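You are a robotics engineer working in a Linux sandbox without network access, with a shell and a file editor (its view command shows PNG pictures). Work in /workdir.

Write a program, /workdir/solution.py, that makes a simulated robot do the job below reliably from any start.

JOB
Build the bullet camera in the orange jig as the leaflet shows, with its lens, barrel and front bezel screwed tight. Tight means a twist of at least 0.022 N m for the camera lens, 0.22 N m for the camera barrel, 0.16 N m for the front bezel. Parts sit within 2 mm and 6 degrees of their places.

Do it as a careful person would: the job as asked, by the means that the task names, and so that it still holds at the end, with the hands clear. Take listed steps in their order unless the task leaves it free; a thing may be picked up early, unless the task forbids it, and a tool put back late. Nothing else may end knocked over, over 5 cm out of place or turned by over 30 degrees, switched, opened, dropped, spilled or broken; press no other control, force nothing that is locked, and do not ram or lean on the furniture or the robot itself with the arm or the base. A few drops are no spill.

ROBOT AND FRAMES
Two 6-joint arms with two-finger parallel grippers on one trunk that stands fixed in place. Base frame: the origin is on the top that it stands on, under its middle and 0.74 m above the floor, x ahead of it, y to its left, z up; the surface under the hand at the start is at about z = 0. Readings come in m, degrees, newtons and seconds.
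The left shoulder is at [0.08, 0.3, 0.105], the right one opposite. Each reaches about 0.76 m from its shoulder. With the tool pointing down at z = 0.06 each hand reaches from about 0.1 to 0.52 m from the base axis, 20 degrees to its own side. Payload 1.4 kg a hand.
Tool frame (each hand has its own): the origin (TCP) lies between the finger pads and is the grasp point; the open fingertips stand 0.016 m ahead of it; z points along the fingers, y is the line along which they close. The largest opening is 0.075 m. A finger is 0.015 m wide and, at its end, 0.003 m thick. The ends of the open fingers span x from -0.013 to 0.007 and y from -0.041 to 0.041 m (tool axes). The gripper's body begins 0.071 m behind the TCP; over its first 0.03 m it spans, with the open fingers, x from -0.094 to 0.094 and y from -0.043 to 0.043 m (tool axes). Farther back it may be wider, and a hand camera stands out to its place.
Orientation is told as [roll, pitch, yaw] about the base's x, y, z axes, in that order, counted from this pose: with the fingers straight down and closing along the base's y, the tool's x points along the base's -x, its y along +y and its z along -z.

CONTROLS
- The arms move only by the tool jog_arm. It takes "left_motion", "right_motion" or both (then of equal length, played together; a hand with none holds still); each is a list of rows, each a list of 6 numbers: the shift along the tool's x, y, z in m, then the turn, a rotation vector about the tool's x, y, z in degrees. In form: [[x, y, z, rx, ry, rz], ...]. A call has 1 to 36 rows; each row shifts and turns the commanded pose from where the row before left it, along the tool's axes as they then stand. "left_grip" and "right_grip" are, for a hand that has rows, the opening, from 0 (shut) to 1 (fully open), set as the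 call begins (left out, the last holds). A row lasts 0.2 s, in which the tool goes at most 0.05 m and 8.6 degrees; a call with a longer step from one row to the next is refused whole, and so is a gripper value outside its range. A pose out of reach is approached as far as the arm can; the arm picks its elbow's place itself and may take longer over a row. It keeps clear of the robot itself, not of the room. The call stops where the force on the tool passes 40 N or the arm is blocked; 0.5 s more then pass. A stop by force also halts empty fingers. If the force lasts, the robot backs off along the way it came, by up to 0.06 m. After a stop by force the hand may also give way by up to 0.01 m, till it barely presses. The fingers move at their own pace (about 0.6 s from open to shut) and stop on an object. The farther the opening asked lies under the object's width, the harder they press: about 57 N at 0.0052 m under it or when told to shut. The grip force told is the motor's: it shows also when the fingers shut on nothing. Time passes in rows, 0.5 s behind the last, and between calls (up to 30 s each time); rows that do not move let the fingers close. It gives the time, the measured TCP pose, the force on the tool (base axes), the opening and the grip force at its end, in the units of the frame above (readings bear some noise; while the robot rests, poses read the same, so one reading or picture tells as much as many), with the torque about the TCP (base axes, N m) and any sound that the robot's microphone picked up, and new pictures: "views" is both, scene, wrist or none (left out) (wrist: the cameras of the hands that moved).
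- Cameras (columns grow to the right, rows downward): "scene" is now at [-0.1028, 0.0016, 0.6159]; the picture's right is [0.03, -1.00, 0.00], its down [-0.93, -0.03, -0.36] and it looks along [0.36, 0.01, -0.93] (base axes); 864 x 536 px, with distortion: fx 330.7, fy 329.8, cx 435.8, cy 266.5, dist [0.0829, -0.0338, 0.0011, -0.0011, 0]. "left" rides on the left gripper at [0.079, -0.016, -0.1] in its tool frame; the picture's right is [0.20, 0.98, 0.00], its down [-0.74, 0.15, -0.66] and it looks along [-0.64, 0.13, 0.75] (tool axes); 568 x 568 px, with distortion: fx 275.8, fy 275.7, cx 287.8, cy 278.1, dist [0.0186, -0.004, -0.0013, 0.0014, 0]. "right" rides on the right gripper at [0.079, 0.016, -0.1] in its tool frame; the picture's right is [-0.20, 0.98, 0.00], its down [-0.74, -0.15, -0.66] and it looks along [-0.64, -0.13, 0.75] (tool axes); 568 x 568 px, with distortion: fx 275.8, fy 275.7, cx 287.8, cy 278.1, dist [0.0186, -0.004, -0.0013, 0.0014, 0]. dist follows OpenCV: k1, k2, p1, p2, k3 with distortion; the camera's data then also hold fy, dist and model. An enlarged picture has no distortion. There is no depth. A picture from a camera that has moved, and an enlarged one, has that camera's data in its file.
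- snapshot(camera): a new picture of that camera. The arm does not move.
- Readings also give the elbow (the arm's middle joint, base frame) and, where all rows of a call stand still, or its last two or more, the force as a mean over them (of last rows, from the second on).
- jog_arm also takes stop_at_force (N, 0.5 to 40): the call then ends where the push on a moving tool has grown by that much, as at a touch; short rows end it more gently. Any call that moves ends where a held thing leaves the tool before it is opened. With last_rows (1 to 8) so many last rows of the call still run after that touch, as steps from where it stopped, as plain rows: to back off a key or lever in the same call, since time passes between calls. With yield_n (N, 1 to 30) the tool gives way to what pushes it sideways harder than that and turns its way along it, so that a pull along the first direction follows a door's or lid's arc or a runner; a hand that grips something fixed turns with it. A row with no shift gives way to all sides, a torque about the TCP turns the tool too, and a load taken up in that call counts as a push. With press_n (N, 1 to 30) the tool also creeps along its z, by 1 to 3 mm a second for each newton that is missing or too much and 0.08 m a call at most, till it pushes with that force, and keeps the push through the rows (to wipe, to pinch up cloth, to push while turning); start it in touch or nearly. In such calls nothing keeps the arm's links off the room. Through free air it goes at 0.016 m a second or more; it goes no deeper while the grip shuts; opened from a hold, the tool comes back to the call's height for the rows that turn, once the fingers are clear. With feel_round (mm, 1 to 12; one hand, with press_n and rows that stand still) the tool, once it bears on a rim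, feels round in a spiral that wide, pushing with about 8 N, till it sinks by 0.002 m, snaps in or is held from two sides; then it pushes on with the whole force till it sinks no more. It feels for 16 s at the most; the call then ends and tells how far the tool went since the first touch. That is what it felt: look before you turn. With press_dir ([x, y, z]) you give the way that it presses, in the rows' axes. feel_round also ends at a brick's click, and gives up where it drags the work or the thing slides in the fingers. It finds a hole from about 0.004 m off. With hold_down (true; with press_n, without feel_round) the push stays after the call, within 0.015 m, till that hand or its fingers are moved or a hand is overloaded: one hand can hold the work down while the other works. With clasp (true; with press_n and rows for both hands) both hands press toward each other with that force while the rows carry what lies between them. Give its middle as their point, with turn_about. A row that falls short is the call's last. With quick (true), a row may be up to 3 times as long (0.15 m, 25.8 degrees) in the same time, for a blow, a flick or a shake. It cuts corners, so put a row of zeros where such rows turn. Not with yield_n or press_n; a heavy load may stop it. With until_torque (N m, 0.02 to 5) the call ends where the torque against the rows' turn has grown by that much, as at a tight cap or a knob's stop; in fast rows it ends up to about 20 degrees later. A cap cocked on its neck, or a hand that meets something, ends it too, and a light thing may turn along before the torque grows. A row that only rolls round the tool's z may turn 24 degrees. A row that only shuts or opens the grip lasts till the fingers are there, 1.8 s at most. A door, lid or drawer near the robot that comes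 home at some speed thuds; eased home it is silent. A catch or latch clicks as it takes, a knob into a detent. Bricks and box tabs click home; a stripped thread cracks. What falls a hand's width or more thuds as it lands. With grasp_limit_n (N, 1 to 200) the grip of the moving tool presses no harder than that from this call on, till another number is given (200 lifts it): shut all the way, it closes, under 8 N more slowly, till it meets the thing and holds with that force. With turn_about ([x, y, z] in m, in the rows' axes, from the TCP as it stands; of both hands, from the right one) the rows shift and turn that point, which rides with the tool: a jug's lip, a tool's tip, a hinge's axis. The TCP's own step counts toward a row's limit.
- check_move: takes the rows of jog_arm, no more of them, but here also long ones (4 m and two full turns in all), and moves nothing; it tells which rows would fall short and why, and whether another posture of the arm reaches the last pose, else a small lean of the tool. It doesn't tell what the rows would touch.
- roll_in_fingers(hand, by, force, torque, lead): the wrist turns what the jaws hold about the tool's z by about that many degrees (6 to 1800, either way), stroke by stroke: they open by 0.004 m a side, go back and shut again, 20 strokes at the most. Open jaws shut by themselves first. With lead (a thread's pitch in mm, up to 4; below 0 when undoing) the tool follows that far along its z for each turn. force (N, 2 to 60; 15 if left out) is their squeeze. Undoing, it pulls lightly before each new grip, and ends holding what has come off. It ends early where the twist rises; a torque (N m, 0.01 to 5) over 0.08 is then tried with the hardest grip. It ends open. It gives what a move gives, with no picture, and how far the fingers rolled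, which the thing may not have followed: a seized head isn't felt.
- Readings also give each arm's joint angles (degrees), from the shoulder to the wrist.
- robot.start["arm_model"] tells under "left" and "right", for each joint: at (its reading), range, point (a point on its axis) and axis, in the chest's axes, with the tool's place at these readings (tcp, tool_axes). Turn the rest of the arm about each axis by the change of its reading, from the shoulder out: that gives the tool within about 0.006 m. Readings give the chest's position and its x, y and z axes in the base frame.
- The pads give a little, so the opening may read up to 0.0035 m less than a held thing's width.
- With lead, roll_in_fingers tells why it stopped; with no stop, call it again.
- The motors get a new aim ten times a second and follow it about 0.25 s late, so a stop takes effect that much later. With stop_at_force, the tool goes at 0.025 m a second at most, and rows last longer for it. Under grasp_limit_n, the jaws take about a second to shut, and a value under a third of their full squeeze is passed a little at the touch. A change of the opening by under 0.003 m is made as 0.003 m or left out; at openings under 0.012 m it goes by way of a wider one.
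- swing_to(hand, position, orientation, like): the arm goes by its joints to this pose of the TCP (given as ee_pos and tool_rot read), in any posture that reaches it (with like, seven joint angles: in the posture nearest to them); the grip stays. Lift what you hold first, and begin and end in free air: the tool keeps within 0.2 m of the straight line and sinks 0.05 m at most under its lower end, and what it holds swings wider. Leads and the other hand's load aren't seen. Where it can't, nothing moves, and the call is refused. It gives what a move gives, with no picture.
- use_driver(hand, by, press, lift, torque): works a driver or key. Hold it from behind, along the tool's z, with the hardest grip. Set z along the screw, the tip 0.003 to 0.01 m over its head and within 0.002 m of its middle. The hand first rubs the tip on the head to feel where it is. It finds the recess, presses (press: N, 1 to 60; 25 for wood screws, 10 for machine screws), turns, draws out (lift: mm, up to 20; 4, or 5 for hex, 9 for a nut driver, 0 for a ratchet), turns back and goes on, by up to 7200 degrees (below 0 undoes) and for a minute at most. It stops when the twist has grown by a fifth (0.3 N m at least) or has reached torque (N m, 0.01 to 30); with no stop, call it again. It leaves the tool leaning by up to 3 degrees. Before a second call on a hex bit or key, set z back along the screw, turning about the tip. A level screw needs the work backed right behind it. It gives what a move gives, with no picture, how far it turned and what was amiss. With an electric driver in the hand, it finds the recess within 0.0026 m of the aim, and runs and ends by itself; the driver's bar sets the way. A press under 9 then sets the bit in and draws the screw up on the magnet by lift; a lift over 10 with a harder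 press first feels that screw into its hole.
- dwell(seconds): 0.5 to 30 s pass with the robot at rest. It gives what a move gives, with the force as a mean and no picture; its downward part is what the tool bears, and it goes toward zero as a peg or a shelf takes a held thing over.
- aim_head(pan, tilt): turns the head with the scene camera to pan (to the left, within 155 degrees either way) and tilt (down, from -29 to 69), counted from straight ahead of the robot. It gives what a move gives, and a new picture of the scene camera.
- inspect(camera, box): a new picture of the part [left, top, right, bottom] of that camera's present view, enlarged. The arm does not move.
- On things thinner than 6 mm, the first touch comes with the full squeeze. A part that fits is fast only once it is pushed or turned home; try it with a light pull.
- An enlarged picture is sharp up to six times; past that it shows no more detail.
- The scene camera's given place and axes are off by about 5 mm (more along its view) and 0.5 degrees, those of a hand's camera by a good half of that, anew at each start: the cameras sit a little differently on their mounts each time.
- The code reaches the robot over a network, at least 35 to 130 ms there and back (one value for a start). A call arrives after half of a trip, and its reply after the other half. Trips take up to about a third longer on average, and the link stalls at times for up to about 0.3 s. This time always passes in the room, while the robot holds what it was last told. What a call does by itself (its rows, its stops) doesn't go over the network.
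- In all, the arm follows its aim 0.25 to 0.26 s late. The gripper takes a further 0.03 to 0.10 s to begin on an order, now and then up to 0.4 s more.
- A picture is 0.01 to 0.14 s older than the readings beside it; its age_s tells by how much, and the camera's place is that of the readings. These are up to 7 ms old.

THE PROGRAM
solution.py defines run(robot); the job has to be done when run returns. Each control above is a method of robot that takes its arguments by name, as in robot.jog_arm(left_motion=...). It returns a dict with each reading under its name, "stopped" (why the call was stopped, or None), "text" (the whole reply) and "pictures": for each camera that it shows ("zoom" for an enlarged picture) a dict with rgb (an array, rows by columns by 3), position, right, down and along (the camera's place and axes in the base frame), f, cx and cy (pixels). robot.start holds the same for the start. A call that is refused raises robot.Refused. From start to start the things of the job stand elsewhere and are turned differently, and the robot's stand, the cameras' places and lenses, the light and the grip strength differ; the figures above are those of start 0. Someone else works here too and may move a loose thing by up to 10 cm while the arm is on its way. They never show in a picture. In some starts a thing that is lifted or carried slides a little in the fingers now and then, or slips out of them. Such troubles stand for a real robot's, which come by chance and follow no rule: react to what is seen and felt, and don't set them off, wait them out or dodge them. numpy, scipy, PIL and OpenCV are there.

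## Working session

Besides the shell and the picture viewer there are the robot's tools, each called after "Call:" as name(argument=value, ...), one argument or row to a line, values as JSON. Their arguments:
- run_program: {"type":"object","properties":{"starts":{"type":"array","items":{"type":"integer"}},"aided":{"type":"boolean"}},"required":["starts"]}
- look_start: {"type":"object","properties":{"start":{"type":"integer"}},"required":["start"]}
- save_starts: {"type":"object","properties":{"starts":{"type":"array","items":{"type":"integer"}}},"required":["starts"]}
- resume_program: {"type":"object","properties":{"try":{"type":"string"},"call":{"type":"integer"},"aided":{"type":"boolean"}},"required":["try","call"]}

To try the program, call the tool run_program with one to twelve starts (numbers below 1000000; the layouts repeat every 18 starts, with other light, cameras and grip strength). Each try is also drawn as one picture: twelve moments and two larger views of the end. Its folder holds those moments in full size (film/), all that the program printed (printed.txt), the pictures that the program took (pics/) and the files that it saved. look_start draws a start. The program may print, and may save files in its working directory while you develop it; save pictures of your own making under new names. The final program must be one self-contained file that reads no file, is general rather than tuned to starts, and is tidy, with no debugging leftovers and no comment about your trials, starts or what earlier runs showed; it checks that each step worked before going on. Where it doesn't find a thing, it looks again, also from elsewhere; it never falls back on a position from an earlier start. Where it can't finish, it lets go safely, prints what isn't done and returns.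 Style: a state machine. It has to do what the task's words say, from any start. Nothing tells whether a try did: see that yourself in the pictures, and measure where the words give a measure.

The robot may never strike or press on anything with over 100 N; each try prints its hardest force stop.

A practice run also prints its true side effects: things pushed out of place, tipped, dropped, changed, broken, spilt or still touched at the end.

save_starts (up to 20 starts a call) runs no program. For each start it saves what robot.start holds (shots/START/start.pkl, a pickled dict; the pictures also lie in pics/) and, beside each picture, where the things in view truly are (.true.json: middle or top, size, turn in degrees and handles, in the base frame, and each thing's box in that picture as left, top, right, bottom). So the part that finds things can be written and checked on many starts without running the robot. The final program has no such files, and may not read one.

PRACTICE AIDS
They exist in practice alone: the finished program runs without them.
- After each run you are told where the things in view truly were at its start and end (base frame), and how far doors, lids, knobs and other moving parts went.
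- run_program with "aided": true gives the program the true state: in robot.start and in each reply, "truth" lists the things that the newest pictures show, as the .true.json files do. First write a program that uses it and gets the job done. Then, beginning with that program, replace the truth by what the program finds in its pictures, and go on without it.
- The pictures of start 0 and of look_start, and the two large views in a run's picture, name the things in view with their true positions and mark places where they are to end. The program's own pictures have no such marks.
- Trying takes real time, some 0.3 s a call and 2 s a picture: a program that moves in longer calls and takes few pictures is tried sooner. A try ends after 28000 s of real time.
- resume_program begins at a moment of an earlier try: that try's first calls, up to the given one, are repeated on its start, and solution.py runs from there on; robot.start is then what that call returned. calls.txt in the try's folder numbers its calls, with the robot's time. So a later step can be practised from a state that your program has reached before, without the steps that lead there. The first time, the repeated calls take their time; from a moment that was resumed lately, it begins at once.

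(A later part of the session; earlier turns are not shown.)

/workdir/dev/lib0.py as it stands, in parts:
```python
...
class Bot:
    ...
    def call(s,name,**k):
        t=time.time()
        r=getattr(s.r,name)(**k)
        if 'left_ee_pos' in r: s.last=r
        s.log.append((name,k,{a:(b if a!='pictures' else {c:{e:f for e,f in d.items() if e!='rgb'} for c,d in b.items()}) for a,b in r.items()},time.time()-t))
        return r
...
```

Call:
run_program(
  starts=[90,91,92,93,94,95,96,97,98,99],
)

```text
start 90: the program ran to its end; ended at 1814 s after 1116 calls; force stops 0; side effects: none; picture: runs/050_start90/film.png
truly, at the start (base frame, m): tail cap middle [0.056, -0.112, 0.039], turned -115.0 degrees; sealing ring middle [0.245, 0.192, 0.018], turned -73.0 degrees; power board middle [0.19, 0.084, 0.021], turned -73.0 degrees; sensor board middle [0.108, 0.179, 0.012], turned -83.0 degrees; diode ring middle [0.27, 0.108, 0.019], turned -73.0 degrees; lens hood middle [0.152, -0.049, 0.009], turned 90.0 degrees; brass spacer middle [0.139, -0.129, 0.006], turned 50.0 degrees; nylon spacer middle [0.434, -0.064, 0.007], turned 65.0 degrees; brass spacer middle [0.164, -0.238, 0.006], turned 5.0 degrees; nylon spacer middle [0.302, -0.019, 0.007], turned 174.0 degrees; camera lens middle [0.299, -0.363, 0.008], turned -97.0 degrees; camera barrel middle [0.378, -0.411, 0.033], turned 67.0 degrees; front bezel middle [0.376, -0.181, 0.007], turned 25.0 degrees; blue relay middle [0.348, 0.39, 0.018], turned -82.0 degrees; output plug middle [0.26, 0.292, 0.019], turned -90.0 degrees; output plug middle [0.26, 0.334, 0.019], turned -90.0 degrees
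truly, at the end (base frame, m): tail cap middle [0.228, -0.12, 0.049], turned -92.0 degrees; sealing ring middle [0.228, -0.12, 0.035], turned -74.0 degrees; camera barrel middle [0.228, -0.12, 0.069], turned 133.0 degrees; front bezel middle [0.228, -0.12, 0.102], turned 99.0 degrees; power unit chassis middle [0.263, 0.6, 0.011], turned -90.0 degrees; pink fuse middle [0.196, 0.418, 0.017], turned -90.0 degrees; output plug middle [0.26, 0.418, 0.019], turned -90.0 degrees; red fuse middle [0.196, 0.376, 0.017], turned -90.0 degrees; output plug middle [0.26, 0.376, 0.019], turned -90.0 degrees; fuse stand middle [0.228, 0.355, 0.008], turned -90.0 degrees; purple fuse middle [0.196, 0.334, 0.017], turned -90.0 degrees; output plug middle [0.26, 0.334, 0.019], turned -90.0 degrees; blue relay middle [0.348, 0.39, 0.018], turned -82.0 degrees; peg board middle [0.24, -0.295, 0.008], turned -97.0 degrees; orange fuse middle [0.196, 0.292, 0.017], turned -90.0 degrees; output plug middle [0.26, 0.292, 0.019], turned -90.0 degrees
The tail cap is in place.
The sealing ring is in place.
The power board is in place.
The brass spacer is in place.
The brass spacer is in place.
Setback: the sensor board was not found.
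Setback: the sensor board was not found.
The sensor board was set aside.
The sensor board is in place.
The camera lens was set aside.
The camera lens is tight.
The nylon spacer is in place.
The nylon spacer is in place.
The diode ring is in place.
The lens hood is in place.
The camera barrel is tight.
The front bezel is tight.
The camera is built.

start 91: the program ran to its end; ended at 1355 s after 813 calls; force stops 0; side effects: none; picture: runs/050_start91/film.png
truly, at the start (base frame, m): tail cap middle [0.453, -0.01, 0.039], turned -51.0 degrees; sealing ring middle [0.263, 0.358, 0.018], turned -74.0 degrees; power board middle [0.207, 0.25, 0.021], turned -74.0 degrees; sensor board middle [0.455, 0.346, 0.007], turned 98.0 degrees; diode ring middle [0.287, 0.273, 0.019], turned -74.0 degrees; lens hood middle [0.118, -0.094, 0.009], turned 39.0 degrees; brass spacer middle [0.271, -0.008, 0.006], turned 113.0 degrees; nylon spacer middle [0.339, 0.17, 0.007], turned -83.0 degrees; brass spacer middle [0.357, -0.141, 0.006], turned -117.0 degrees; nylon spacer middle [0.486, -0.11, 0.007], turned -41.0 degrees; camera lens middle [0.254, -0.16, 0.024], turned 90.0 degrees; camera barrel middle [0.386, -0.23, 0.033], turned 65.0 degrees; front bezel middle [0.401, 0.147, 0.007], turned -94.0 degrees; ribbed parts board middle [0.235, 0.304, 0.008], turned -74.0 degrees; peg board middle [0.278, -0.11, 0.008], turned -90.0 degrees; purple fuse middle [0.246, 0.534, 0.017], turned -90.0 degrees
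truly, at the end (base frame, m): tail cap middle [0.278, 0.08, 0.049], turned -92.0 degrees; sealing ring middle [0.278, 0.08, 0.035], turned 135.0 degrees; sensor board middle [0.278, 0.08, 0.069], turned 87.0 degrees; diode ring middle [0.278, 0.08, 0.081], turned 88.0 degrees; nylon spacer middle [0.278, 0.096, 0.071], turned 47.0 degrees; camera barrel middle [0.278, 0.08, 0.069], turned 103.0 degrees; front bezel middle [0.278, 0.08, 0.102], turned -139.0 degrees; pink fuse middle [0.246, 0.618, 0.017], turned -90.0 degrees; red fuse middle [0.246, 0.576, 0.017], turned -90.0 degrees; purple fuse middle [0.246, 0.534, 0.017], turned -90.0 degrees; fuse stand middle [0.278, 0.555, 0.008], turned -90.0 degrees; output plug middle [0.31, 0.618, 0.019], turned -90.0 degrees; orange fuse middle [0.246, 0.492, 0.017], turned -90.0 degrees; output plug middle [0.31, 0.576, 0.019], turned -90.0 degrees; output plug middle [0.31, 0.534, 0.019], turned -90.0 degrees; power unit chassis middle [0.313, 0.8, 0.011], turned -90.0 degrees
The tail cap is in place.
The sealing ring is in place.
The power board is in place.
The brass spacer is in place.
The brass spacer is in place.
The sensor board is in place.
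The camera lens is tight.
The nylon spacer is in place.
The nylon spacer is in place.
Setback: the diode ring lies otherwise than it seemed to.
The diode ring is in place.
The lens hood is in place.
The camera barrel is tight.
The front bezel is tight.
The camera is built.

start 92: the program ran to its end; ended at 1410 s after 809 calls; force stops 0; side effects: none; picture: runs/050_start92/film.png
truly, at the start (base frame, m): tail cap middle [0.417, -0.119, 0.039], turned 138.0 degrees; sealing ring middle [0.314, 0.253, 0.018], turned -105.0 degrees; power board middle [0.21, 0.19, 0.021], turned -105.0 degrees; sensor board middle [0.296, 0.049, 0.025], turned -22.0 degrees; diode ring middle [0.291, 0.168, 0.019], turned -105.0 degrees; lens hood middle [0.215, -0.324, 0.009], turned 140.0 degrees; brass spacer middle [0.459, 0.001, 0.006], turned 59.0 degrees; nylon spacer middle [0.455, -0.265, 0.007], turned 15.0 degrees; brass spacer middle [0.134, -0.118, 0.006], turned -22.0 degrees; nylon spacer middle [0.482, 0.056, 0.007], turned -96.0 degrees; camera lens middle [0.123, -0.184, 0.015], turned -74.0 degrees; camera barrel middle [0.381, -0.234, 0.033], turned 88.0 degrees; front bezel middle [0.385, -0.002, 0.007], turned 19.0 degrees; ribbed parts board middle [0.262, 0.221, 0.008], turned -105.0 degrees; output plug middle [0.31, 0.442, 0.019], turned -90.0 degrees; peg board middle [0.278, -0.16, 0.008], turned -90.0 degrees
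truly, at the end (base frame, m): tail cap middle [0.278, 0.03, 0.049], turned -92.0 degrees; sealing ring middle [0.279, 0.03, 0.035], turned 140.0 degrees; diode ring middle [0.278, 0.03, 0.081], turned -92.0 degrees; nylon spacer middle [0.278, 0.047, 0.071], turned 125.0 degrees; camera barrel middle [0.278, 0.03, 0.069], turned 116.0 degrees; front bezel middle [0.278, 0.03, 0.102], turned 4.0 degrees; pink fuse middle [0.246, 0.568, 0.017], turned -90.0 degrees; red fuse middle [0.246, 0.526, 0.017], turned -90.0 degrees; purple fuse middle [0.246, 0.484, 0.017], turned -90.0 degrees; output plug middle [0.31, 0.568, 0.019], turned -90.0 degrees; fuse stand middle [0.278, 0.505, 0.008], turned -90.0 degrees; output plug middle [0.31, 0.526, 0.019], turned -90.0 degrees; power unit chassis middle [0.313, 0.75, 0.011], turned -90.0 degrees; orange fuse middle [0.246, 0.442, 0.017], turned -90.0 degrees; output plug middle [0.31, 0.484, 0.019], turned -90.0 degrees; output plug middle [0.31, 0.442, 0.019], turned -90.0 degrees
The sensor board was set aside.
The tail cap is in place.
The sealing ring is in place.
The power board is in place.
The brass spacer is in place.
The brass spacer is in place.
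The sensor board is in place.
The camera lens is tight.
The nylon spacer is in place.
The nylon spacer is in place.
The diode ring is in place.
The lens hood is in place.
The camera barrel is tight.
The front bezel is tight.
The camera is built.

start 93: the program ran to its end; ended at 1428 s after 814 calls; force stops 0; side effects: none; picture: runs/050_start93/film.png
truly, at the start (base frame, m): tail cap middle [0.425, -0.207, 0.039], turned 121.0 degrees; sealing ring middle [0.293, 0.2, 0.018], turned -99.0 degrees; power board middle [0.197, 0.125, 0.021], turned -99.0 degrees; sensor board middle [0.494, 0.03, 0.014], turned 21.0 degrees; diode ring middle [0.28, 0.113, 0.019], turned -99.0 degrees; lens hood middle [0.139, -0.177, 0.009], turned 97.0 degrees; brass spacer middle [0.448, -0.427, 0.006], turned 121.0 degrees; nylon spacer middle [0.374, -0.469, 0.007], turned -83.0 degrees; brass spacer middle [0.485, -0.111, 0.006], turned -40.0 degrees; nylon spacer middle [0.261, -0.151, 0.007], turned 5.0 degrees; camera lens middle [0.24, -0.3, 0.024], turned 91.0 degrees; camera barrel middle [0.383, -0.334, 0.033], turned 124.0 degrees; front bezel middle [0.443, 0.036, 0.007], turned 145.0 degrees; output plug middle [0.31, 0.342, 0.019], turned -90.0 degrees; output plug middle [0.31, 0.384, 0.019], turned -90.0 degrees; blue relay middle [0.398, 0.44, 0.018], turned -82.0 degrees
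truly, at the end (base frame, m): tail cap middle [0.278, -0.07, 0.049], turned 88.0 degrees; sealing ring middle [0.278, -0.07, 0.035], turned -79.0 degrees; sensor board middle [0.278, -0.07, 0.069], turned 88.0 degrees; camera barrel middle [0.278, -0.07, 0.069], turned 158.0 degrees; front bezel middle [0.278, -0.07, 0.102], turned 99.0 degrees; power unit chassis middle [0.313, 0.65, 0.011], turned -90.0 degrees; pink fuse middle [0.246, 0.468, 0.017], turned -90.0 degrees; red fuse middle [0.246, 0.426, 0.017], turned -90.0 degrees; output plug middle [0.31, 0.468, 0.019], turned -90.0 degrees; output plug middle [0.31, 0.426, 0.019], turned -90.0 degrees; purple fuse middle [0.246, 0.384, 0.017], turned -90.0 degrees; fuse stand middle [0.278, 0.405, 0.008], turned -90.0 degrees; output plug middle [0.31, 0.384, 0.019], turned -90.0 degrees; orange fuse middle [0.246, 0.342, 0.017], turned -90.0 degrees; blue relay middle [0.398, 0.44, 0.018], turned -82.0 degrees; output plug middle [0.31, 0.342, 0.019], turned -90.0 degrees
The tail cap is in place.
The sealing ring is in place.
The power board is in place.
The brass spacer is in place.
The brass spacer is in place.
The sensor board is in place.
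The camera lens is tight.
The nylon spacer is in place.
The nylon spacer is in place.
The diode ring is in place.
The lens hood is in place.
The camera barrel is tight.
The front bezel is tight.
The camera is built.

start 94: the program ran to its end; ended at 1478 s after 830 calls; force stops 0; side effects: none; picture: runs/050_start94/film.png
truly, at the start (base frame, m): tail cap middle [0.278, -0.142, 0.039], turned -178.0 degrees; sealing ring middle [0.383, 0.222, 0.018], turned -67.0 degrees; power board middle [0.341, 0.108, 0.021], turned -67.0 degrees; sensor board middle [0.337, -0.025, 0.01], turned -176.0 degrees; diode ring middle [0.418, 0.141, 0.019], turned -67.0 degrees; lens hood middle [0.486, -0.35, 0.009], turned 103.0 degrees; brass spacer middle [0.443, -0.117, 0.006], turned 48.0 degrees; nylon spacer middle [0.158, -0.147, 0.007], turned 65.0 degrees; nylon spacer middle [0.168, 0.001, 0.007], turned 65.0 degrees; camera lens middle [0.228, -0.298, 0.023], turned 180.0 degrees; camera barrel middle [0.426, -0.267, 0.033], turned 51.0 degrees; front bezel middle [0.375, -0.145, 0.007], turned 154.0 degrees; output plug middle [0.31, 0.342, 0.019], turned -90.0 degrees; output plug middle [0.31, 0.384, 0.019], turned -90.0 degrees; blue relay middle [0.398, 0.44, 0.018], turned -82.0 degrees; ribbed parts board middle [0.362, 0.165, 0.008], turned -67.0 degrees
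truly, at the end (base frame, m): tail cap middle [0.278, -0.07, 0.049], turned 88.0 degrees; sealing ring middle [0.279, -0.069, 0.035], turned -49.0 degrees; power board middle [0.278, -0.069, 0.054], turned -92.0 degrees; diode ring middle [0.278, -0.07, 0.081], turned -93.0 degrees; camera barrel middle [0.278, -0.07, 0.069], turned 97.0 degrees; front bezel middle [0.278, -0.07, 0.102], turned -160.0 degrees; power unit chassis middle [0.313, 0.65, 0.011], turned -90.0 degrees; pink fuse middle [0.246, 0.468, 0.017], turned -90.0 degrees; red fuse middle [0.246, 0.426, 0.017], turned -90.0 degrees; output plug middle [0.31, 0.468, 0.019], turned -90.0 degrees; output plug middle [0.31, 0.426, 0.019], turned -90.0 degrees; purple fuse middle [0.246, 0.384, 0.017], turned -90.0 degrees; fuse stand middle [0.278, 0.405, 0.008], turned -90.0 degrees; output plug middle [0.31, 0.384, 0.019], turned -90.0 degrees; orange fuse middle [0.246, 0.342, 0.017], turned -90.0 degrees; blue relay middle [0.398, 0.44, 0.018], turned -82.0 degrees
The tail cap is in place.
The sealing ring is in place.
The power board is in place.
The brass spacer is in place.
Setback: there is no way to take the brass spacer.
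Setback: there is no way to take the brass spacer.
The brass spacer is in place.
The sensor board is in place.
The camera lens is tight.
Setback: the nylon spacer is not where it was.
Setback: the nylon spacer lies otherwise than it seemed to.
The nylon spacer is in place.
Setback: the nylon spacer lies otherwise than it seemed to.
The nylon spacer is in place.
The diode ring is in place.
The lens hood is in place.
The camera barrel is tight.
The front bezel is tight.
The camera is built.

start 95: the program ran to its end; ended at 1348 s after 783 calls; force stops 0; side effects: none; picture: runs/050_start95/film.png
truly, at the start (base frame, m): tail cap middle [0.452, 0.269, 0.039], turned 138.0 degrees; sealing ring middle [0.353, 0.365, 0.018], turned -94.0 degrees; power board middle [0.263, 0.283, 0.021], turned -94.0 degrees; sensor board middle [0.315, 0.038, 0.017], turned -145.0 degrees; diode ring middle [0.347, 0.277, 0.019], turned -94.0 degrees; lens hood middle [0.299, -0.056, 0.009], turned -169.0 degrees; brass spacer middle [0.195, 0.011, 0.006], turned -17.0 degrees; nylon spacer middle [0.221, -0.211, 0.007], turned 17.0 degrees; brass spacer middle [0.182, 0.111, 0.006], turned -8.0 degrees; nylon spacer middle [0.397, -0.013, 0.007], turned -51.0 degrees; camera lens middle [0.151, -0.154, 0.024], turned 111.0 degrees; camera barrel middle [0.402, -0.138, 0.033], turned 109.0 degrees; front bezel middle [0.429, 0.08, 0.007], turned -99.0 degrees; ribbed parts board middle [0.308, 0.324, 0.008], turned -94.0 degrees; leaflet middle [0.628, 0.11, 0.133], turned -89.0 degrees; purple fuse middle [0.246, 0.534, 0.017], turned -90.0 degrees
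truly, at the end (base frame, m): tail cap middle [0.278, 0.08, 0.049], turned 88.0 degrees; sealing ring middle [0.279, 0.08, 0.035], turned 127.0 degrees; diode ring middle [0.278, 0.08, 0.081], turned 88.0 degrees; camera barrel middle [0.278, 0.08, 0.069], turned 130.0 degrees; front bezel middle [0.278, 0.08, 0.102], turned -100.0 degrees; pink fuse middle [0.246, 0.618, 0.017], turned -90.0 degrees; red fuse middle [0.246, 0.576, 0.017], turned -90.0 degrees; purple fuse middle [0.246, 0.534, 0.017], turned -90.0 degrees; fuse stand middle [0.278, 0.555, 0.008], turned -90.0 degrees; output plug middle [0.31, 0.618, 0.019], turned -90.0 degrees; orange fuse middle [0.246, 0.492, 0.017], turned -90.0 degrees; output plug middle [0.31, 0.576, 0.019], turned -90.0 degrees; output plug middle [0.31, 0.534, 0.019], turned -90.0 degrees; output plug middle [0.31, 0.492, 0.019], turned -90.0 degrees; power unit chassis middle [0.313, 0.8, 0.011], turned -90.0 degrees; blue relay middle [0.398, 0.59, 0.018], turned -82.0 degrees
The tail cap is in place.
The sealing ring is in place.
The power board is in place.
The brass spacer is in place.
The brass spacer is in place.
The sensor board is in place.
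The camera lens is tight.
The nylon spacer is in place.
The nylon spacer is in place.
The diode ring is in place.
The lens hood is in place.
The camera barrel is tight.
The front bezel is tight.
The camera is built.

start 96: the program ran to its end; ended at 1275 s after 776 calls; force stops 0; side effects: none; picture: runs/050_start96/film.png
truly, at the start (base frame, m): tail cap middle [0.471, -0.034, 0.039], turned 76.0 degrees; sealing ring middle [0.427, 0.312, 0.018], turned -114.0 degrees; power board middle [0.315, 0.265, 0.021], turned -114.0 degrees; sensor board middle [0.296, -0.003, 0.007], turned -30.0 degrees; diode ring middle [0.392, 0.232, 0.019], turned -114.0 degrees; lens hood middle [0.154, -0.175, 0.009], turned 32.0 degrees; brass spacer middle [0.205, -0.011, 0.006], turned -123.0 degrees; nylon spacer middle [0.194, -0.128, 0.007], turned 147.0 degrees; brass spacer middle [0.349, -0.054, 0.006], turned 23.0 degrees; nylon spacer middle [0.42, -0.09, 0.007], turned 93.0 degrees; camera lens middle [0.299, -0.125, 0.023], turned 13.0 degrees; camera barrel middle [0.388, -0.199, 0.033], turned 140.0 degrees; front bezel middle [0.371, 0.024, 0.007], turned 134.0 degrees; ribbed parts board middle [0.371, 0.289, 0.008], turned -114.0 degrees; peg board middle [0.278, -0.11, 0.008], turned -90.0 degrees; leaflet middle [0.626, 0.134, 0.133], turned -88.0 degrees
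truly, at the end (base frame, m): tail cap middle [0.278, 0.08, 0.049], turned 88.0 degrees; sealing ring middle [0.278, 0.08, 0.035], turned 131.0 degrees; power board middle [0.278, 0.08, 0.054], turned -92.0 degrees; sensor board middle [0.277, 0.079, 0.069], turned -92.0 degrees; diode ring middle [0.278, 0.079, 0.081], turned 88.0 degrees; lens hood middle [0.276, 0.084, 0.102], turned -44.0 degrees; camera lens middle [0.277, 0.079, 0.085], turned 42.0 degrees; camera barrel middle [0.388, -0.199, 0.033], turned 140.0 degrees; front bezel middle [0.371, 0.024, 0.007], turned 134.0 degrees; pink fuse middle [0.246, 0.618, 0.017], turned -90.0 degrees; red fuse middle [0.246, 0.576, 0.017], turned -90.0 degrees; purple fuse middle [0.246, 0.534, 0.017], turned -90.0 degrees; fuse stand middle [0.278, 0.555, 0.008], turned -90.0 degrees; output plug middle [0.31, 0.618, 0.019], turned -90.0 degrees; orange fuse middle [0.246, 0.492, 0.017], turned -90.0 degrees; output plug middle [0.31, 0.576, 0.019], turned -90.0 degrees
The tail cap is in place.
The sealing ring is in place.
The power board is in place.
The brass spacer is in place.
The brass spacer is in place.
The sensor board is in place.
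The camera lens is tight.
The nylon spacer is in place.
The nylon spacer is in place.
The diode ring is in place.
Setback: the lens hood does not sit in its place.
Setback: the lens hood is not where it was.
Setback: the lens hood is not where it was.
Setback: the lens hood lies otherwise than it seemed to.
Setback: the lens hood is not where it was.
Setback: the lens hood lies otherwise than it seemed to.
Setback: there is no way to take the lens hood.
Setback: the lens hood is not where it was.
Setback: the lens hood lies otherwise than it seemed to.
Setback: there is no way to take the lens hood.
Setback: there is no way to take the lens hood.
Setback: the lens hood is not where it was.
Setback: the lens hood lies otherwise than it seemed to.
Not done: lens hood, camera barrel, front bezel.

start 97: the program ran to its end; ended at 1514 s after 812 calls; force stops 0; side effects: none; picture: runs/050_start97/film.png
truly, at the start (base frame, m): tail cap middle [0.114, -0.035, 0.039], turned 127.0 degrees; sealing ring middle [0.34, 0.288, 0.018], turned -97.0 degrees; power board middle [0.245, 0.212, 0.021], turned -97.0 degrees; sensor board middle [0.141, 0.239, 0.007], turned 101.0 degrees; diode ring middle [0.328, 0.201, 0.019], turned -97.0 degrees; lens hood middle [0.184, 0.123, 0.009], turned -154.0 degrees; brass spacer middle [0.102, -0.178, 0.006], turned 74.0 degrees; nylon spacer middle [0.284, -0.298, 0.007], turned -70.0 degrees; brass spacer middle [0.157, -0.099, 0.006], turned -29.0 degrees; nylon spacer middle [0.226, 0.028, 0.017], turned 65.0 degrees; camera lens middle [0.165, -0.211, 0.008], turned -92.0 degrees; camera barrel middle [0.334, -0.229, 0.033], turned 95.0 degrees; front bezel middle [0.391, 0.048, 0.007], turned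 -101.0 degrees; ribbed parts board middle [0.292, 0.25, 0.008], turned -97.0 degrees; peg board middle [0.232, -0.161, 0.008], turned -94.0 degrees; white stock carton middle [0.618, 0.41, 0.04], turned -95.0 degrees
truly, at the end (base frame, m): tail cap middle [0.228, 0.03, 0.049], turned 88.0 degrees; sealing ring middle [0.228, 0.03, 0.035], turned 120.0 degrees; diode ring middle [0.228, 0.03, 0.081], turned -92.0 degrees; camera barrel middle [0.228, 0.03, 0.069], turned 138.0 degrees; front bezel middle [0.228, 0.03, 0.102], turned -88.0 degrees; red fuse middle [0.196, 0.526, 0.017], turned -90.0 degrees; output plug middle [0.26, 0.568, 0.019], turned -90.0 degrees; purple fuse middle [0.196, 0.484, 0.017], turned -90.0 degrees; power unit chassis middle [0.263, 0.75, 0.011], turned -90.0 degrees; output plug middle [0.26, 0.526, 0.019], turned -90.0 degrees; fuse stand middle [0.228, 0.505, 0.008], turned -90.0 degrees; output plug middle [0.26, 0.484, 0.019], turned -90.0 degrees; orange fuse middle [0.196, 0.442, 0.017], turned -90.0 degrees; output plug middle [0.26, 0.442, 0.019], turned -90.0 degrees; blue relay middle [0.348, 0.54, 0.018], turned -82.0 degrees
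The nylon spacer was set aside.
The tail cap is in place.
The sealing ring is in place.
The power board is in place.
The brass spacer is in place.
The brass spacer is in place.
The sensor board is in place.
The camera lens was set aside.
The camera lens is tight.
The nylon spacer is in place.
The nylon spacer is in place.
The diode ring is in place.
The lens hood is in place.
The camera barrel is tight.
Setback: the front bezel lies otherwise than it seemed to.
The front bezel is tight.
The camera is built.

start 98: the program ran to its end; ended at 1415 s after 806 calls; force stops 0; side effects: none; picture: runs/050_start98/film.png
truly, at the start (base frame, m): tail cap middle [0.155, -0.05, 0.039], turned -86.0 degrees; sealing ring middle [0.295, 0.184, 0.018], turned -67.0 degrees; power board middle [0.251, 0.07, 0.021], turned -67.0 degrees; sensor board middle [0.303, -0.046, 0.01], turned -20.0 degrees; diode ring middle [0.328, 0.103, 0.019], turned -67.0 degrees; lens hood middle [0.397, -0.175, 0.009], turned -158.0 degrees; brass spacer middle [0.465, -0.363, 0.006], turned -113.0 degrees; nylon spacer middle [0.138, -0.217, 0.007], turned -152.0 degrees; brass spacer middle [0.446, -0.115, 0.006], turned 70.0 degrees; nylon spacer middle [0.17, -0.123, 0.007], turned 72.0 degrees; camera lens middle [0.292, -0.368, 0.023], turned -173.0 degrees; camera barrel middle [0.298, -0.447, 0.033], turned 83.0 degrees; front bezel middle [0.408, -0.042, 0.007], turned -48.0 degrees; output plug middle [0.31, 0.292, 0.019], turned -90.0 degrees; blue relay middle [0.398, 0.39, 0.018], turned -82.0 degrees; output plug middle [0.31, 0.334, 0.019], turned -90.0 degrees
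truly, at the end (base frame, m): tail cap middle [0.278, -0.12, 0.049], turned -92.0 degrees; sealing ring middle [0.278, -0.12, 0.035], turned -81.0 degrees; diode ring middle [0.278, -0.12, 0.081], turned 88.0 degrees; camera barrel middle [0.278, -0.12, 0.069], turned 154.0 degrees; front bezel middle [0.278, -0.12, 0.102], turned -1.0 degrees; power unit chassis middle [0.313, 0.6, 0.011], turned -90.0 degrees; pink fuse middle [0.246, 0.418, 0.017], turned -90.0 degrees; backup battery middle [0.343, 0.835, 0.026], turned -93.0 degrees; output plug middle [0.31, 0.418, 0.019], turned -90.0 degrees; red fuse middle [0.246, 0.376, 0.017], turned -90.0 degrees; output plug middle [0.31, 0.376, 0.019], turned -90.0 degrees; fuse stand middle [0.278, 0.355, 0.008], turned -90.0 degrees; purple fuse middle [0.246, 0.334, 0.017], turned -90.0 degrees; output plug middle [0.31, 0.334, 0.019], turned -90.0 degrees; blue relay middle [0.398, 0.39, 0.018], turned -82.0 degrees; orange fuse middle [0.246, 0.292, 0.017], turned -90.0 degrees
The tail cap is in place.
The sealing ring is in place.
The power board is in place.
The brass spacer is in place.
The brass spacer is in place.
The sensor board is in place.
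The camera lens is tight.
Setback: the nylon spacer lies otherwise than it seemed to.
The nylon spacer is in place.
The nylon spacer is in place.
The diode ring is in place.
The lens hood is in place.
The camera barrel is tight.
The front bezel is tight.
The camera is built.

start 99: the program ran to its end; ended at 1351 s after 813 calls; force stops 0; side effects: none; picture: runs/050_start99/film.png
truly, at the start (base frame, m): tail cap middle [0.418, -0.055, 0.039], turned -114.0 degrees; sealing ring middle [0.366, 0.364, 0.018], turned -97.0 degrees; power board middle [0.271, 0.287, 0.021], turned -97.0 degrees; sensor board middle [0.383, 0.163, 0.007], turned -80.0 degrees; diode ring middle [0.355, 0.277, 0.019], turned -97.0 degrees; lens hood middle [0.404, -0.222, 0.009], turned -36.0 degrees; brass spacer middle [0.182, -0.181, 0.006], turned 80.0 degrees; nylon spacer middle [0.354, 0.089, 0.007], turned -67.0 degrees; brass spacer middle [0.215, 0.015, 0.006], turned 120.0 degrees; nylon spacer middle [0.353, -0.322, 0.007], turned -69.0 degrees; camera lens middle [0.364, -0.128, 0.015], turned -55.0 degrees; camera barrel middle [0.51, -0.156, 0.033], turned 63.0 degrees; front bezel middle [0.418, 0.078, 0.007], turned 102.0 degrees; ribbed parts board middle [0.318, 0.326, 0.008], turned -97.0 degrees; leaflet middle [0.599, 0.153, 0.133], turned -88.0 degrees; peg board middle [0.278, -0.11, 0.008], turned -90.0 degrees
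truly, at the end (base frame, m): tail cap middle [0.278, 0.08, 0.049], turned -92.0 degrees; sealing ring middle [0.278, 0.081, 0.035], turned 137.0 degrees; sensor board middle [0.278, 0.08, 0.069], turned -93.0 degrees; diode ring middle [0.278, 0.08, 0.081], turned 88.0 degrees; camera barrel middle [0.278, 0.08, 0.069], turned 108.0 degrees; front bezel middle [0.278, 0.08, 0.102], turned 60.0 degrees; pink fuse middle [0.246, 0.618, 0.017], turned -90.0 degrees; red fuse middle [0.246, 0.576, 0.017], turned -90.0 degrees; purple fuse middle [0.246, 0.534, 0.017], turned -90.0 degrees; output plug middle [0.31, 0.618, 0.019], turned -90.0 degrees; fuse stand middle [0.278, 0.555, 0.008], turned -90.0 degrees; output plug middle [0.31, 0.576, 0.019], turned -90.0 degrees; orange fuse middle [0.246, 0.492, 0.017], turned -90.0 degrees; output plug middle [0.31, 0.534, 0.019], turned -90.0 degrees; output plug middle [0.31, 0.492, 0.019], turned -90.0 degrees; power unit chassis middle [0.313, 0.8, 0.011], turned -90.0 degrees
The tail cap is in place.
The sealing ring is in place.
The power board is in place.
The brass spacer is in place.
The brass spacer is in place.
The sensor board is in place.
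The camera lens is tight.
The nylon spacer is in place.
The nylon spacer is in place.
The diode ring is in place.
The lens hood is in place.
The camera barrel is tight.
The front bezel is tight.
The camera is built.
```

```bash
cd /workdir; ls runs/050_start96; ls runs/050_start96/pics | wc -l; ls runs/050_start96/pics | tail -5; sed -n 1,5p runs/050_start96/calls.txt | cut -c1-250; cat runs/050_start96/printed.txt | head -30
```

```text
calls.txt
film
film.png
pics
printed.txt
solution.py
544
828_zoom.png
829_zoom.json
829_zoom.png
832_zoom.json
832_zoom.png
1 3.5 s jog_arm
2 7.0 s jog_arm
3 8.2 s aim_head
4 8.3 s inspect
5 8.5 s inspect
The tail cap is in place.
The sealing ring is in place.
The power board is in place.
The brass spacer is in place.
The brass spacer is in place.
The sensor board is in place.
The camera lens is tight.
The nylon spacer is in place.
The nylon spacer is in place.
The diode ring is in place.
Setback: the lens hood does not sit in its place.
Setback: the lens hood is not where it was.
Setback: the lens hood is not where it was.
Setback: the lens hood lies otherwise than it seemed to.
Setback: the lens hood is not where it was.
Setback: the lens hood lies otherwise than it seemed to.
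Setback: there is no way to take the lens hood.
Setback: the lens hood is not where it was.
Setback: the lens hood lies otherwise than it seemed to.
Setback: there is no way to take the lens hood.
Setback: there is no way to take the lens hood.
Setback: the lens hood is not where it was.
Setback: the lens hood lies otherwise than it seemed to.
Not done: lens hood, camera barrel, front bezel.
```

View /workdir/runs/050_start96/film.png

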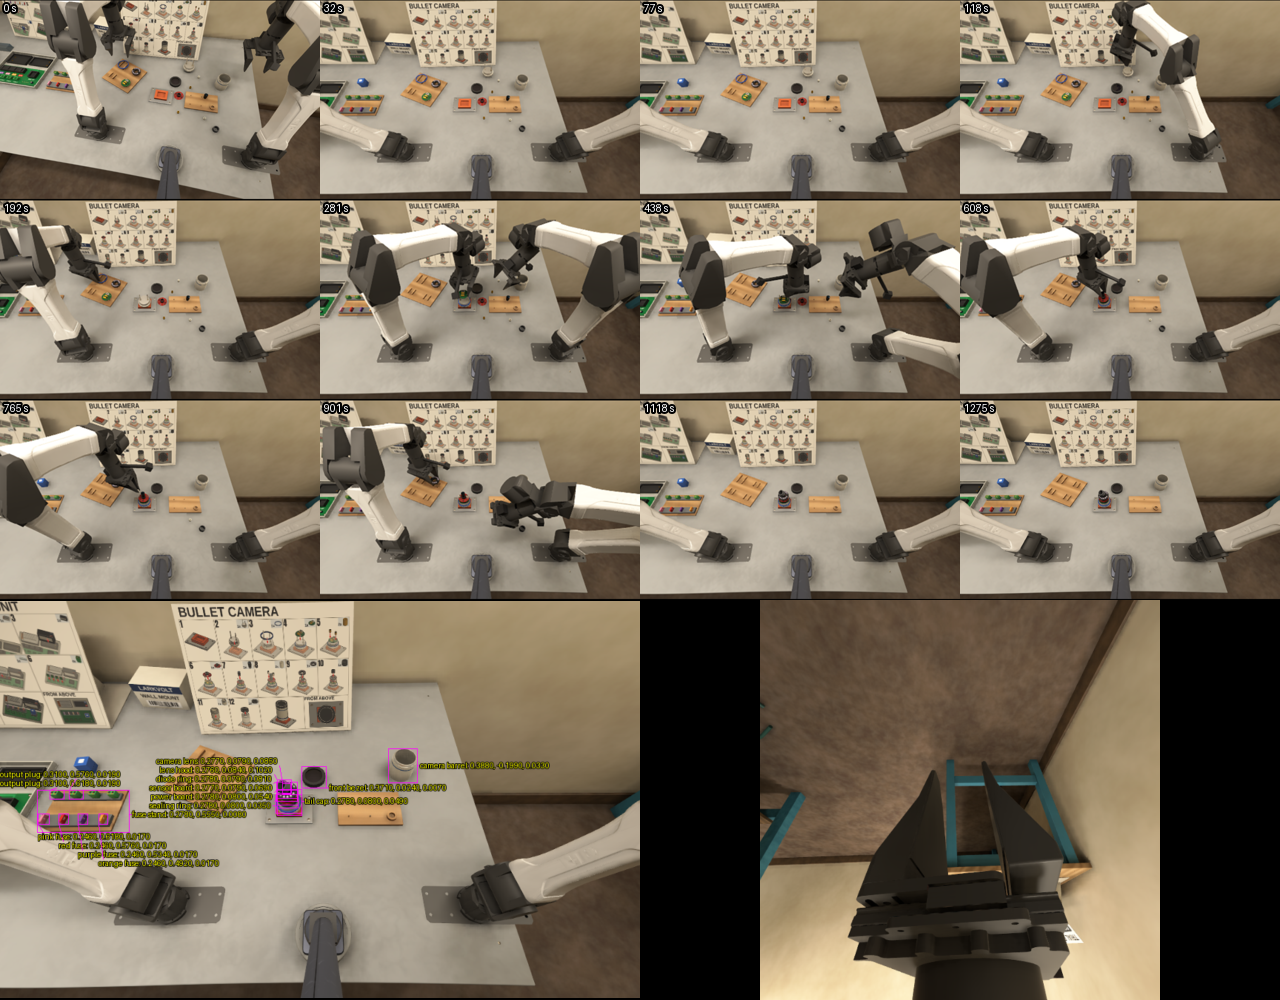

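```bash
cd /workdir; awk '$2>930 && $2<1120' runs/050_start96/calls.txt | awk '{printf "%s:%s:%s ", $1,$2,substr($4,1,4)}'; echo; ls runs/050_start96/pics/*.png | tail -90 | xargs -n1 basename | tr '\n' ' '; cat mont.py
```

```text
538:930.5:jog_ 539:931.7:jog_ 540:933.0:jog_ 541:935.4:jog_ 542:935.6:insp 543:936.7:insp 544:939.7:chec 545:947.0:jog_ 546:947.2:chec 547:952.2:jog_ 548:953.5:jog_ 549:953.6:insp 550:954.0:chec 551:955.4:jog_ 552:955.6:insp 553:956.6:jog_ 554:957.8:jog_ 555:959.1:jog_ 556:960.3:jog_ 557:961.5:jog_ 558:962.8:jog_ 559:964.4:jog_ 560:966.4:jog_ 561:966.5:insp 562:967.0:chec 563:971.7:jog_ 564:971.9:insp 565:974.0:jog_ 566:975.9:chec 567:983.3:jog_ 568:983.5:insp 569:984.0:insp 570:985.5:jog_ 571:986.6:jog_ 572:986.8:insp 573:988.4:jog_ 574:989.7:jog_ 575:990.9:jog_ 576:992.7:jog_ 577:994.4:jog_ 578:995.7:jog_ 579:997.0:jog_ 580:999.1:jog_ 581:999.2:insp 582:999.8:insp 583:1000.5:chec 584:1007.9:jog_ 585:1009.0:jog_ 586:1010.2:jog_ 587:1018.2:chec 588:1021.8:jog_ 589:1022.9:jog_ 590:1023.0:insp 591:1023.3:insp 592:1023.9:insp 593:1024.5:insp 594:1025.0:insp 595:1026.3:jog_ 596:1027.8:jog_ 597:1028.0:chec 598:1033.3:jog_ 599:1033.5:insp 600:1033.6:insp 601:1033.8:insp 602:1034.0:insp 603:1034.2:insp 604:1034.3:insp 605:1034.5:insp 606:1034.8:insp 607:1035.1:insp 608:1035.3:insp 609:1036.8:insp 610:1037.5:insp 611:1037.9:insp 612:1050.9:insp 613:1051.5:insp 614:1052.2:insp 615:1052.6:insp 616:1053.1:insp 617:1053.8:insp 618:1054.3:insp 619:1054.9:insp 620:1058.4:chec 621:1062.3:jog_ 622:1062.5:insp 623:1062.9:insp 624:1064.1:jog_ 625:1066.8:jog_ 626:1067.0:chec 627:1070.8:jog_ 628:1071.0:insp 629:1071.2:insp 630:1071.4:insp 631:1071.6:insp 632:1071.7:insp 633:1071.9:insp 634:1072.0:insp 635:1072.4:insp 636:1072.7:insp 637:1072.9:insp 638:1075.1:insp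 639:1075.7:insp 640:1076.4:insp 641:1091.5:insp 642:1092.0:insp 643:1092.5:insp 644:1093.2:insp 645:1093.8:insp 646:1094.4:insp 647:1094.9:insp 648:1095.5:insp 649:1098.7:chec 650:1101.6:jog_ 651:1101.7:insp 652:1103.1:jog_ 653:1106.1:jog_ 654:1107.3:chec 655:1109.5:jog_ 656:1109.6:insp 657:1109.9:insp 658:1111.2:jog_ 659:1114.2:jog_ 660:1114.4:chec 661:1118.1:jog_ 662:1118.2:insp 663:1118.4:insp 664:1118.6:insp 665:1118.8:insp 666:1118.9:insp 667:1119.0:insp 668:1119.2:insp 669:1119.6:insp 670:1119.8:insp 
696_zoom.png 697_zoom.png 698_zoom.png 699_zoom.png 700_zoom.png 701_zoom.png 702_zoom.png 703_zoom.png 704_zoom.png 705_zoom.png 708_zoom.png 713_zoom.png 714_zoom.png 719_zoom.png 721_zoom.png 722_zoom.png 723_zoom.png 724_zoom.png 725_zoom.png 726_zoom.png 727_zoom.png 728_zoom.png 729_zoom.png 730_zoom.png 731_zoom.png 732_zoom.png 733_zoom.png 734_zoom.png 735_zoom.png 736_zoom.png 737_zoom.png 738_zoom.png 739_zoom.png 740_zoom.png 743_zoom.png 748_zoom.png 749_zoom.png 750_zoom.png 755_zoom.png 756_zoom.png 761_zoom.png 762_zoom.png 763_zoom.png 764_zoom.png 765_zoom.png 766_zoom.png 767_zoom.png 768_zoom.png 769_zoom.png 770_zoom.png 771_zoom.png 772_zoom.png 774_zoom.png 775_zoom.png 776_zoom.png 777_zoom.png 778_zoom.png 779_zoom.png 780_zoom.png 781_zoom.png 782_zoom.png 785_zoom.png 790_zoom.png 791_zoom.png 796_zoom.png 797_zoom.png 802_zoom.png 803_zoom.png 808_zoom.png 809_zoom.png 810_zoom.png 811_zoom.png 812_zoom.png 813_zoom.png 814_zoom.png 815_zoom.png 816_zoom.png 818_zoom.png 819_zoom.png 820_zoom.png 821_zoom.png 822_zoom.png 823_zoom.png 824_zoom.png 825_zoom.png 826_zoom.png 827_zoom.png 828_zoom.png 829_zoom.png 832_zoom.png import sys,cv2,numpy as np
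# usage: mont.py cols width files...
cols=int(sys.argv[1]); w=int(sys.argv[2]); fs=sys.argv[3:]
ims=[cv2.imread(f) for f in fs]
ims=[cv2.resize(i,(w,int(i.shape[0]*w/i.shape[1])),interpolation=cv2.INTER_AREA if w<i.shape[1] else cv2.INTER_CUBIC) for i in ims]
h=max(i.shape[0] for i in ims)
ims=[cv2.copyMakeBorder(i,0,h-i.shape[0],0,0,cv2.BORDER_CONSTANT) for i in ims]
for i,f in zip(ims,fs): cv2.putText(i,f.split('/')[-1][:-4][:30],(3,14),0,0.45,(0,255,255),1)
while len(ims)%cols: ims.append(np.zeros_like(ims[0]))
cv2.imwrite('/tmp/m.png',np.vstack([np.hstack(ims[i:i+cols]) for i in range(0,len(ims),cols)]))
```

```bash
cd /workdir; tail -2 runs/050_start96/calls.txt; P=runs/050_start96/pics; python3 mont.py 4 400 $P/549_zoom.png $P/552_zoom.png $P/561_zoom.png $P/564_zoom.png $P/568_zoom.png $P/569_zoom.png $P/572_zoom.png $P/581_zoom.png $P/582_zoom.png $P/590_zoom.png $P/622_zoom.png $P/651_zoom.png
```

```text
775 1273.3 s jog_arm
776 1274.6 s jog_arm[ WARN:0@0.020] global loadsave.cpp:275 findDecoder imread_('runs/050_start96/pics/549_zoom.png'): can't open/read file: check file path/integrity
[ WARN:0@0.062] global loadsave.cpp:275 findDecoder imread_('runs/050_start96/pics/564_zoom.png'): can't open/read file: check file path/integrity
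[ WARN:0@0.062] global loadsave.cpp:275 findDecoder imread_('runs/050_start96/pics/568_zoom.png'): can't open/read file: check file path/integrity
[ WARN:0@0.062] global loadsave.cpp:275 findDecoder imread_('runs/050_start96/pics/569_zoom.png'): can't open/read file: check file path/integrity
[ WARN:0@0.062] global loadsave.cpp:275 findDecoder imread_('runs/050_start96/pics/572_zoom.png'): can't open/read file: check file path/integrity
[ WARN:0@0.062] global loadsave.cpp:275 findDecoder imread_('runs/050_start96/pics/581_zoom.png'): can't open/read file: check file path/integrity
[ WARN:0@0.089] global loadsave.cpp:275 findDecoder imread_('runs/050_start96/pics/590_zoom.png'): can't open/read file: check file path/integrity
[ WARN:0@0.089] global loadsave.cpp:275 findDecoder imread_('runs/050_start96/pics/622_zoom.png'): can't open/read file: check file path/integrity
[ WARN:0@0.089] global loadsave.cpp:275 findDecoder imread_('runs/050_start96/pics/651_zoom.png'): can't open/read file: check file path/integrity
Traceback (most recent call last):
  File "/workdir/mont.py", line 5, in <module>
    ims=[cv2.resize(i,(w,int(i.shape[0]*w/i.shape[1])),interpolation=cv2.INTER_AREA if w<i.shape[1] else cv2.INTER_CUBIC) for i in ims]
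                             ^^^^^^^
AttributeError: 'NoneType' object has no attribute 'shape'
```

View /tmp/m.png

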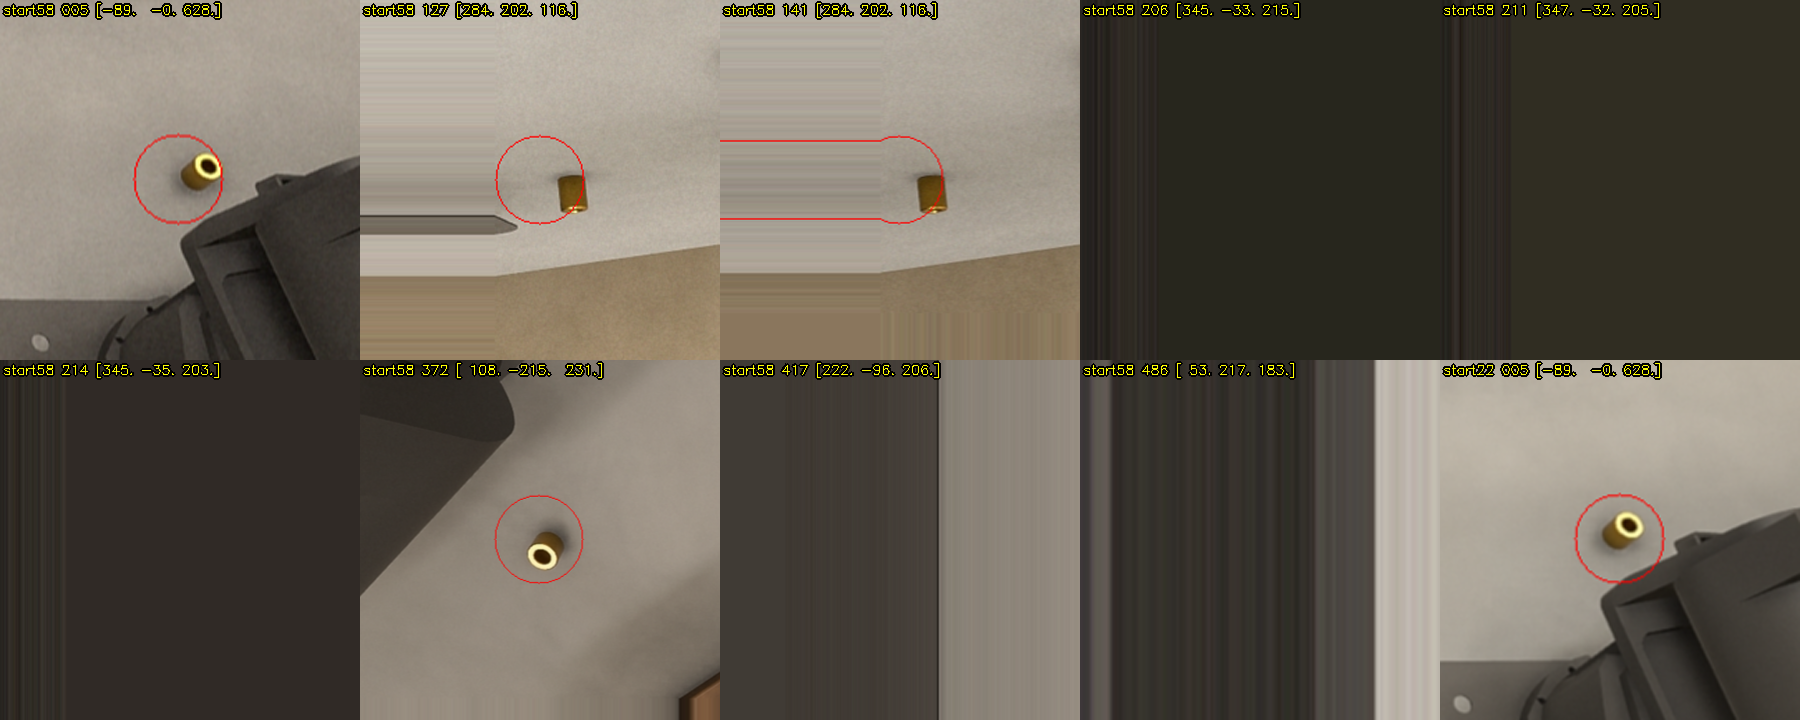

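```bash
cd /workdir; cat > pic.py <<'E'
import sys,glob,subprocess,shutil,os
# pic.py RUN cols width call...
run=sys.argv[1]
calls=[int(l.split()[0]) for l in open(f'runs/{run}/calls.txt') if 'inspect' in l]
pics=sorted(glob.glob(f'runs/{run}/pics/*_zoom.png'),key=lambda p:int(os.path.basename(p).split('_')[0]))
print(len(calls),len(pics))
m=dict(zip(calls[-len(pics):],pics))
os.makedirs('/tmp/pp',exist_ok=True)
fs=[]
for c in sys.argv[4:]:
    shutil.copy(m[int(c)],f'/tmp/pp/{c}.png'); fs.append(f'/tmp/pp/{c}.png'); print(c,m[int(c)].split('/')[-1],end='; ')
subprocess.run(['python3','mont.py',sys.argv[2],sys.argv[3]]+fs)
E
python3 pic.py 050_start96 4 400 549 552 561 564 568 569 572 581 582 590 622 651
```

```text
268 268
549 604_zoom.png; 552 607_zoom.png; 561 616_zoom.png; 564 619_zoom.png; 568 623_zoom.png; 569 624_zoom.png; 572 627_zoom.png; 581 636_zoom.png; 582 637_zoom.png; 590 646_zoom.png; 622 679_zoom.png; 651 708_zoom.png; 
```

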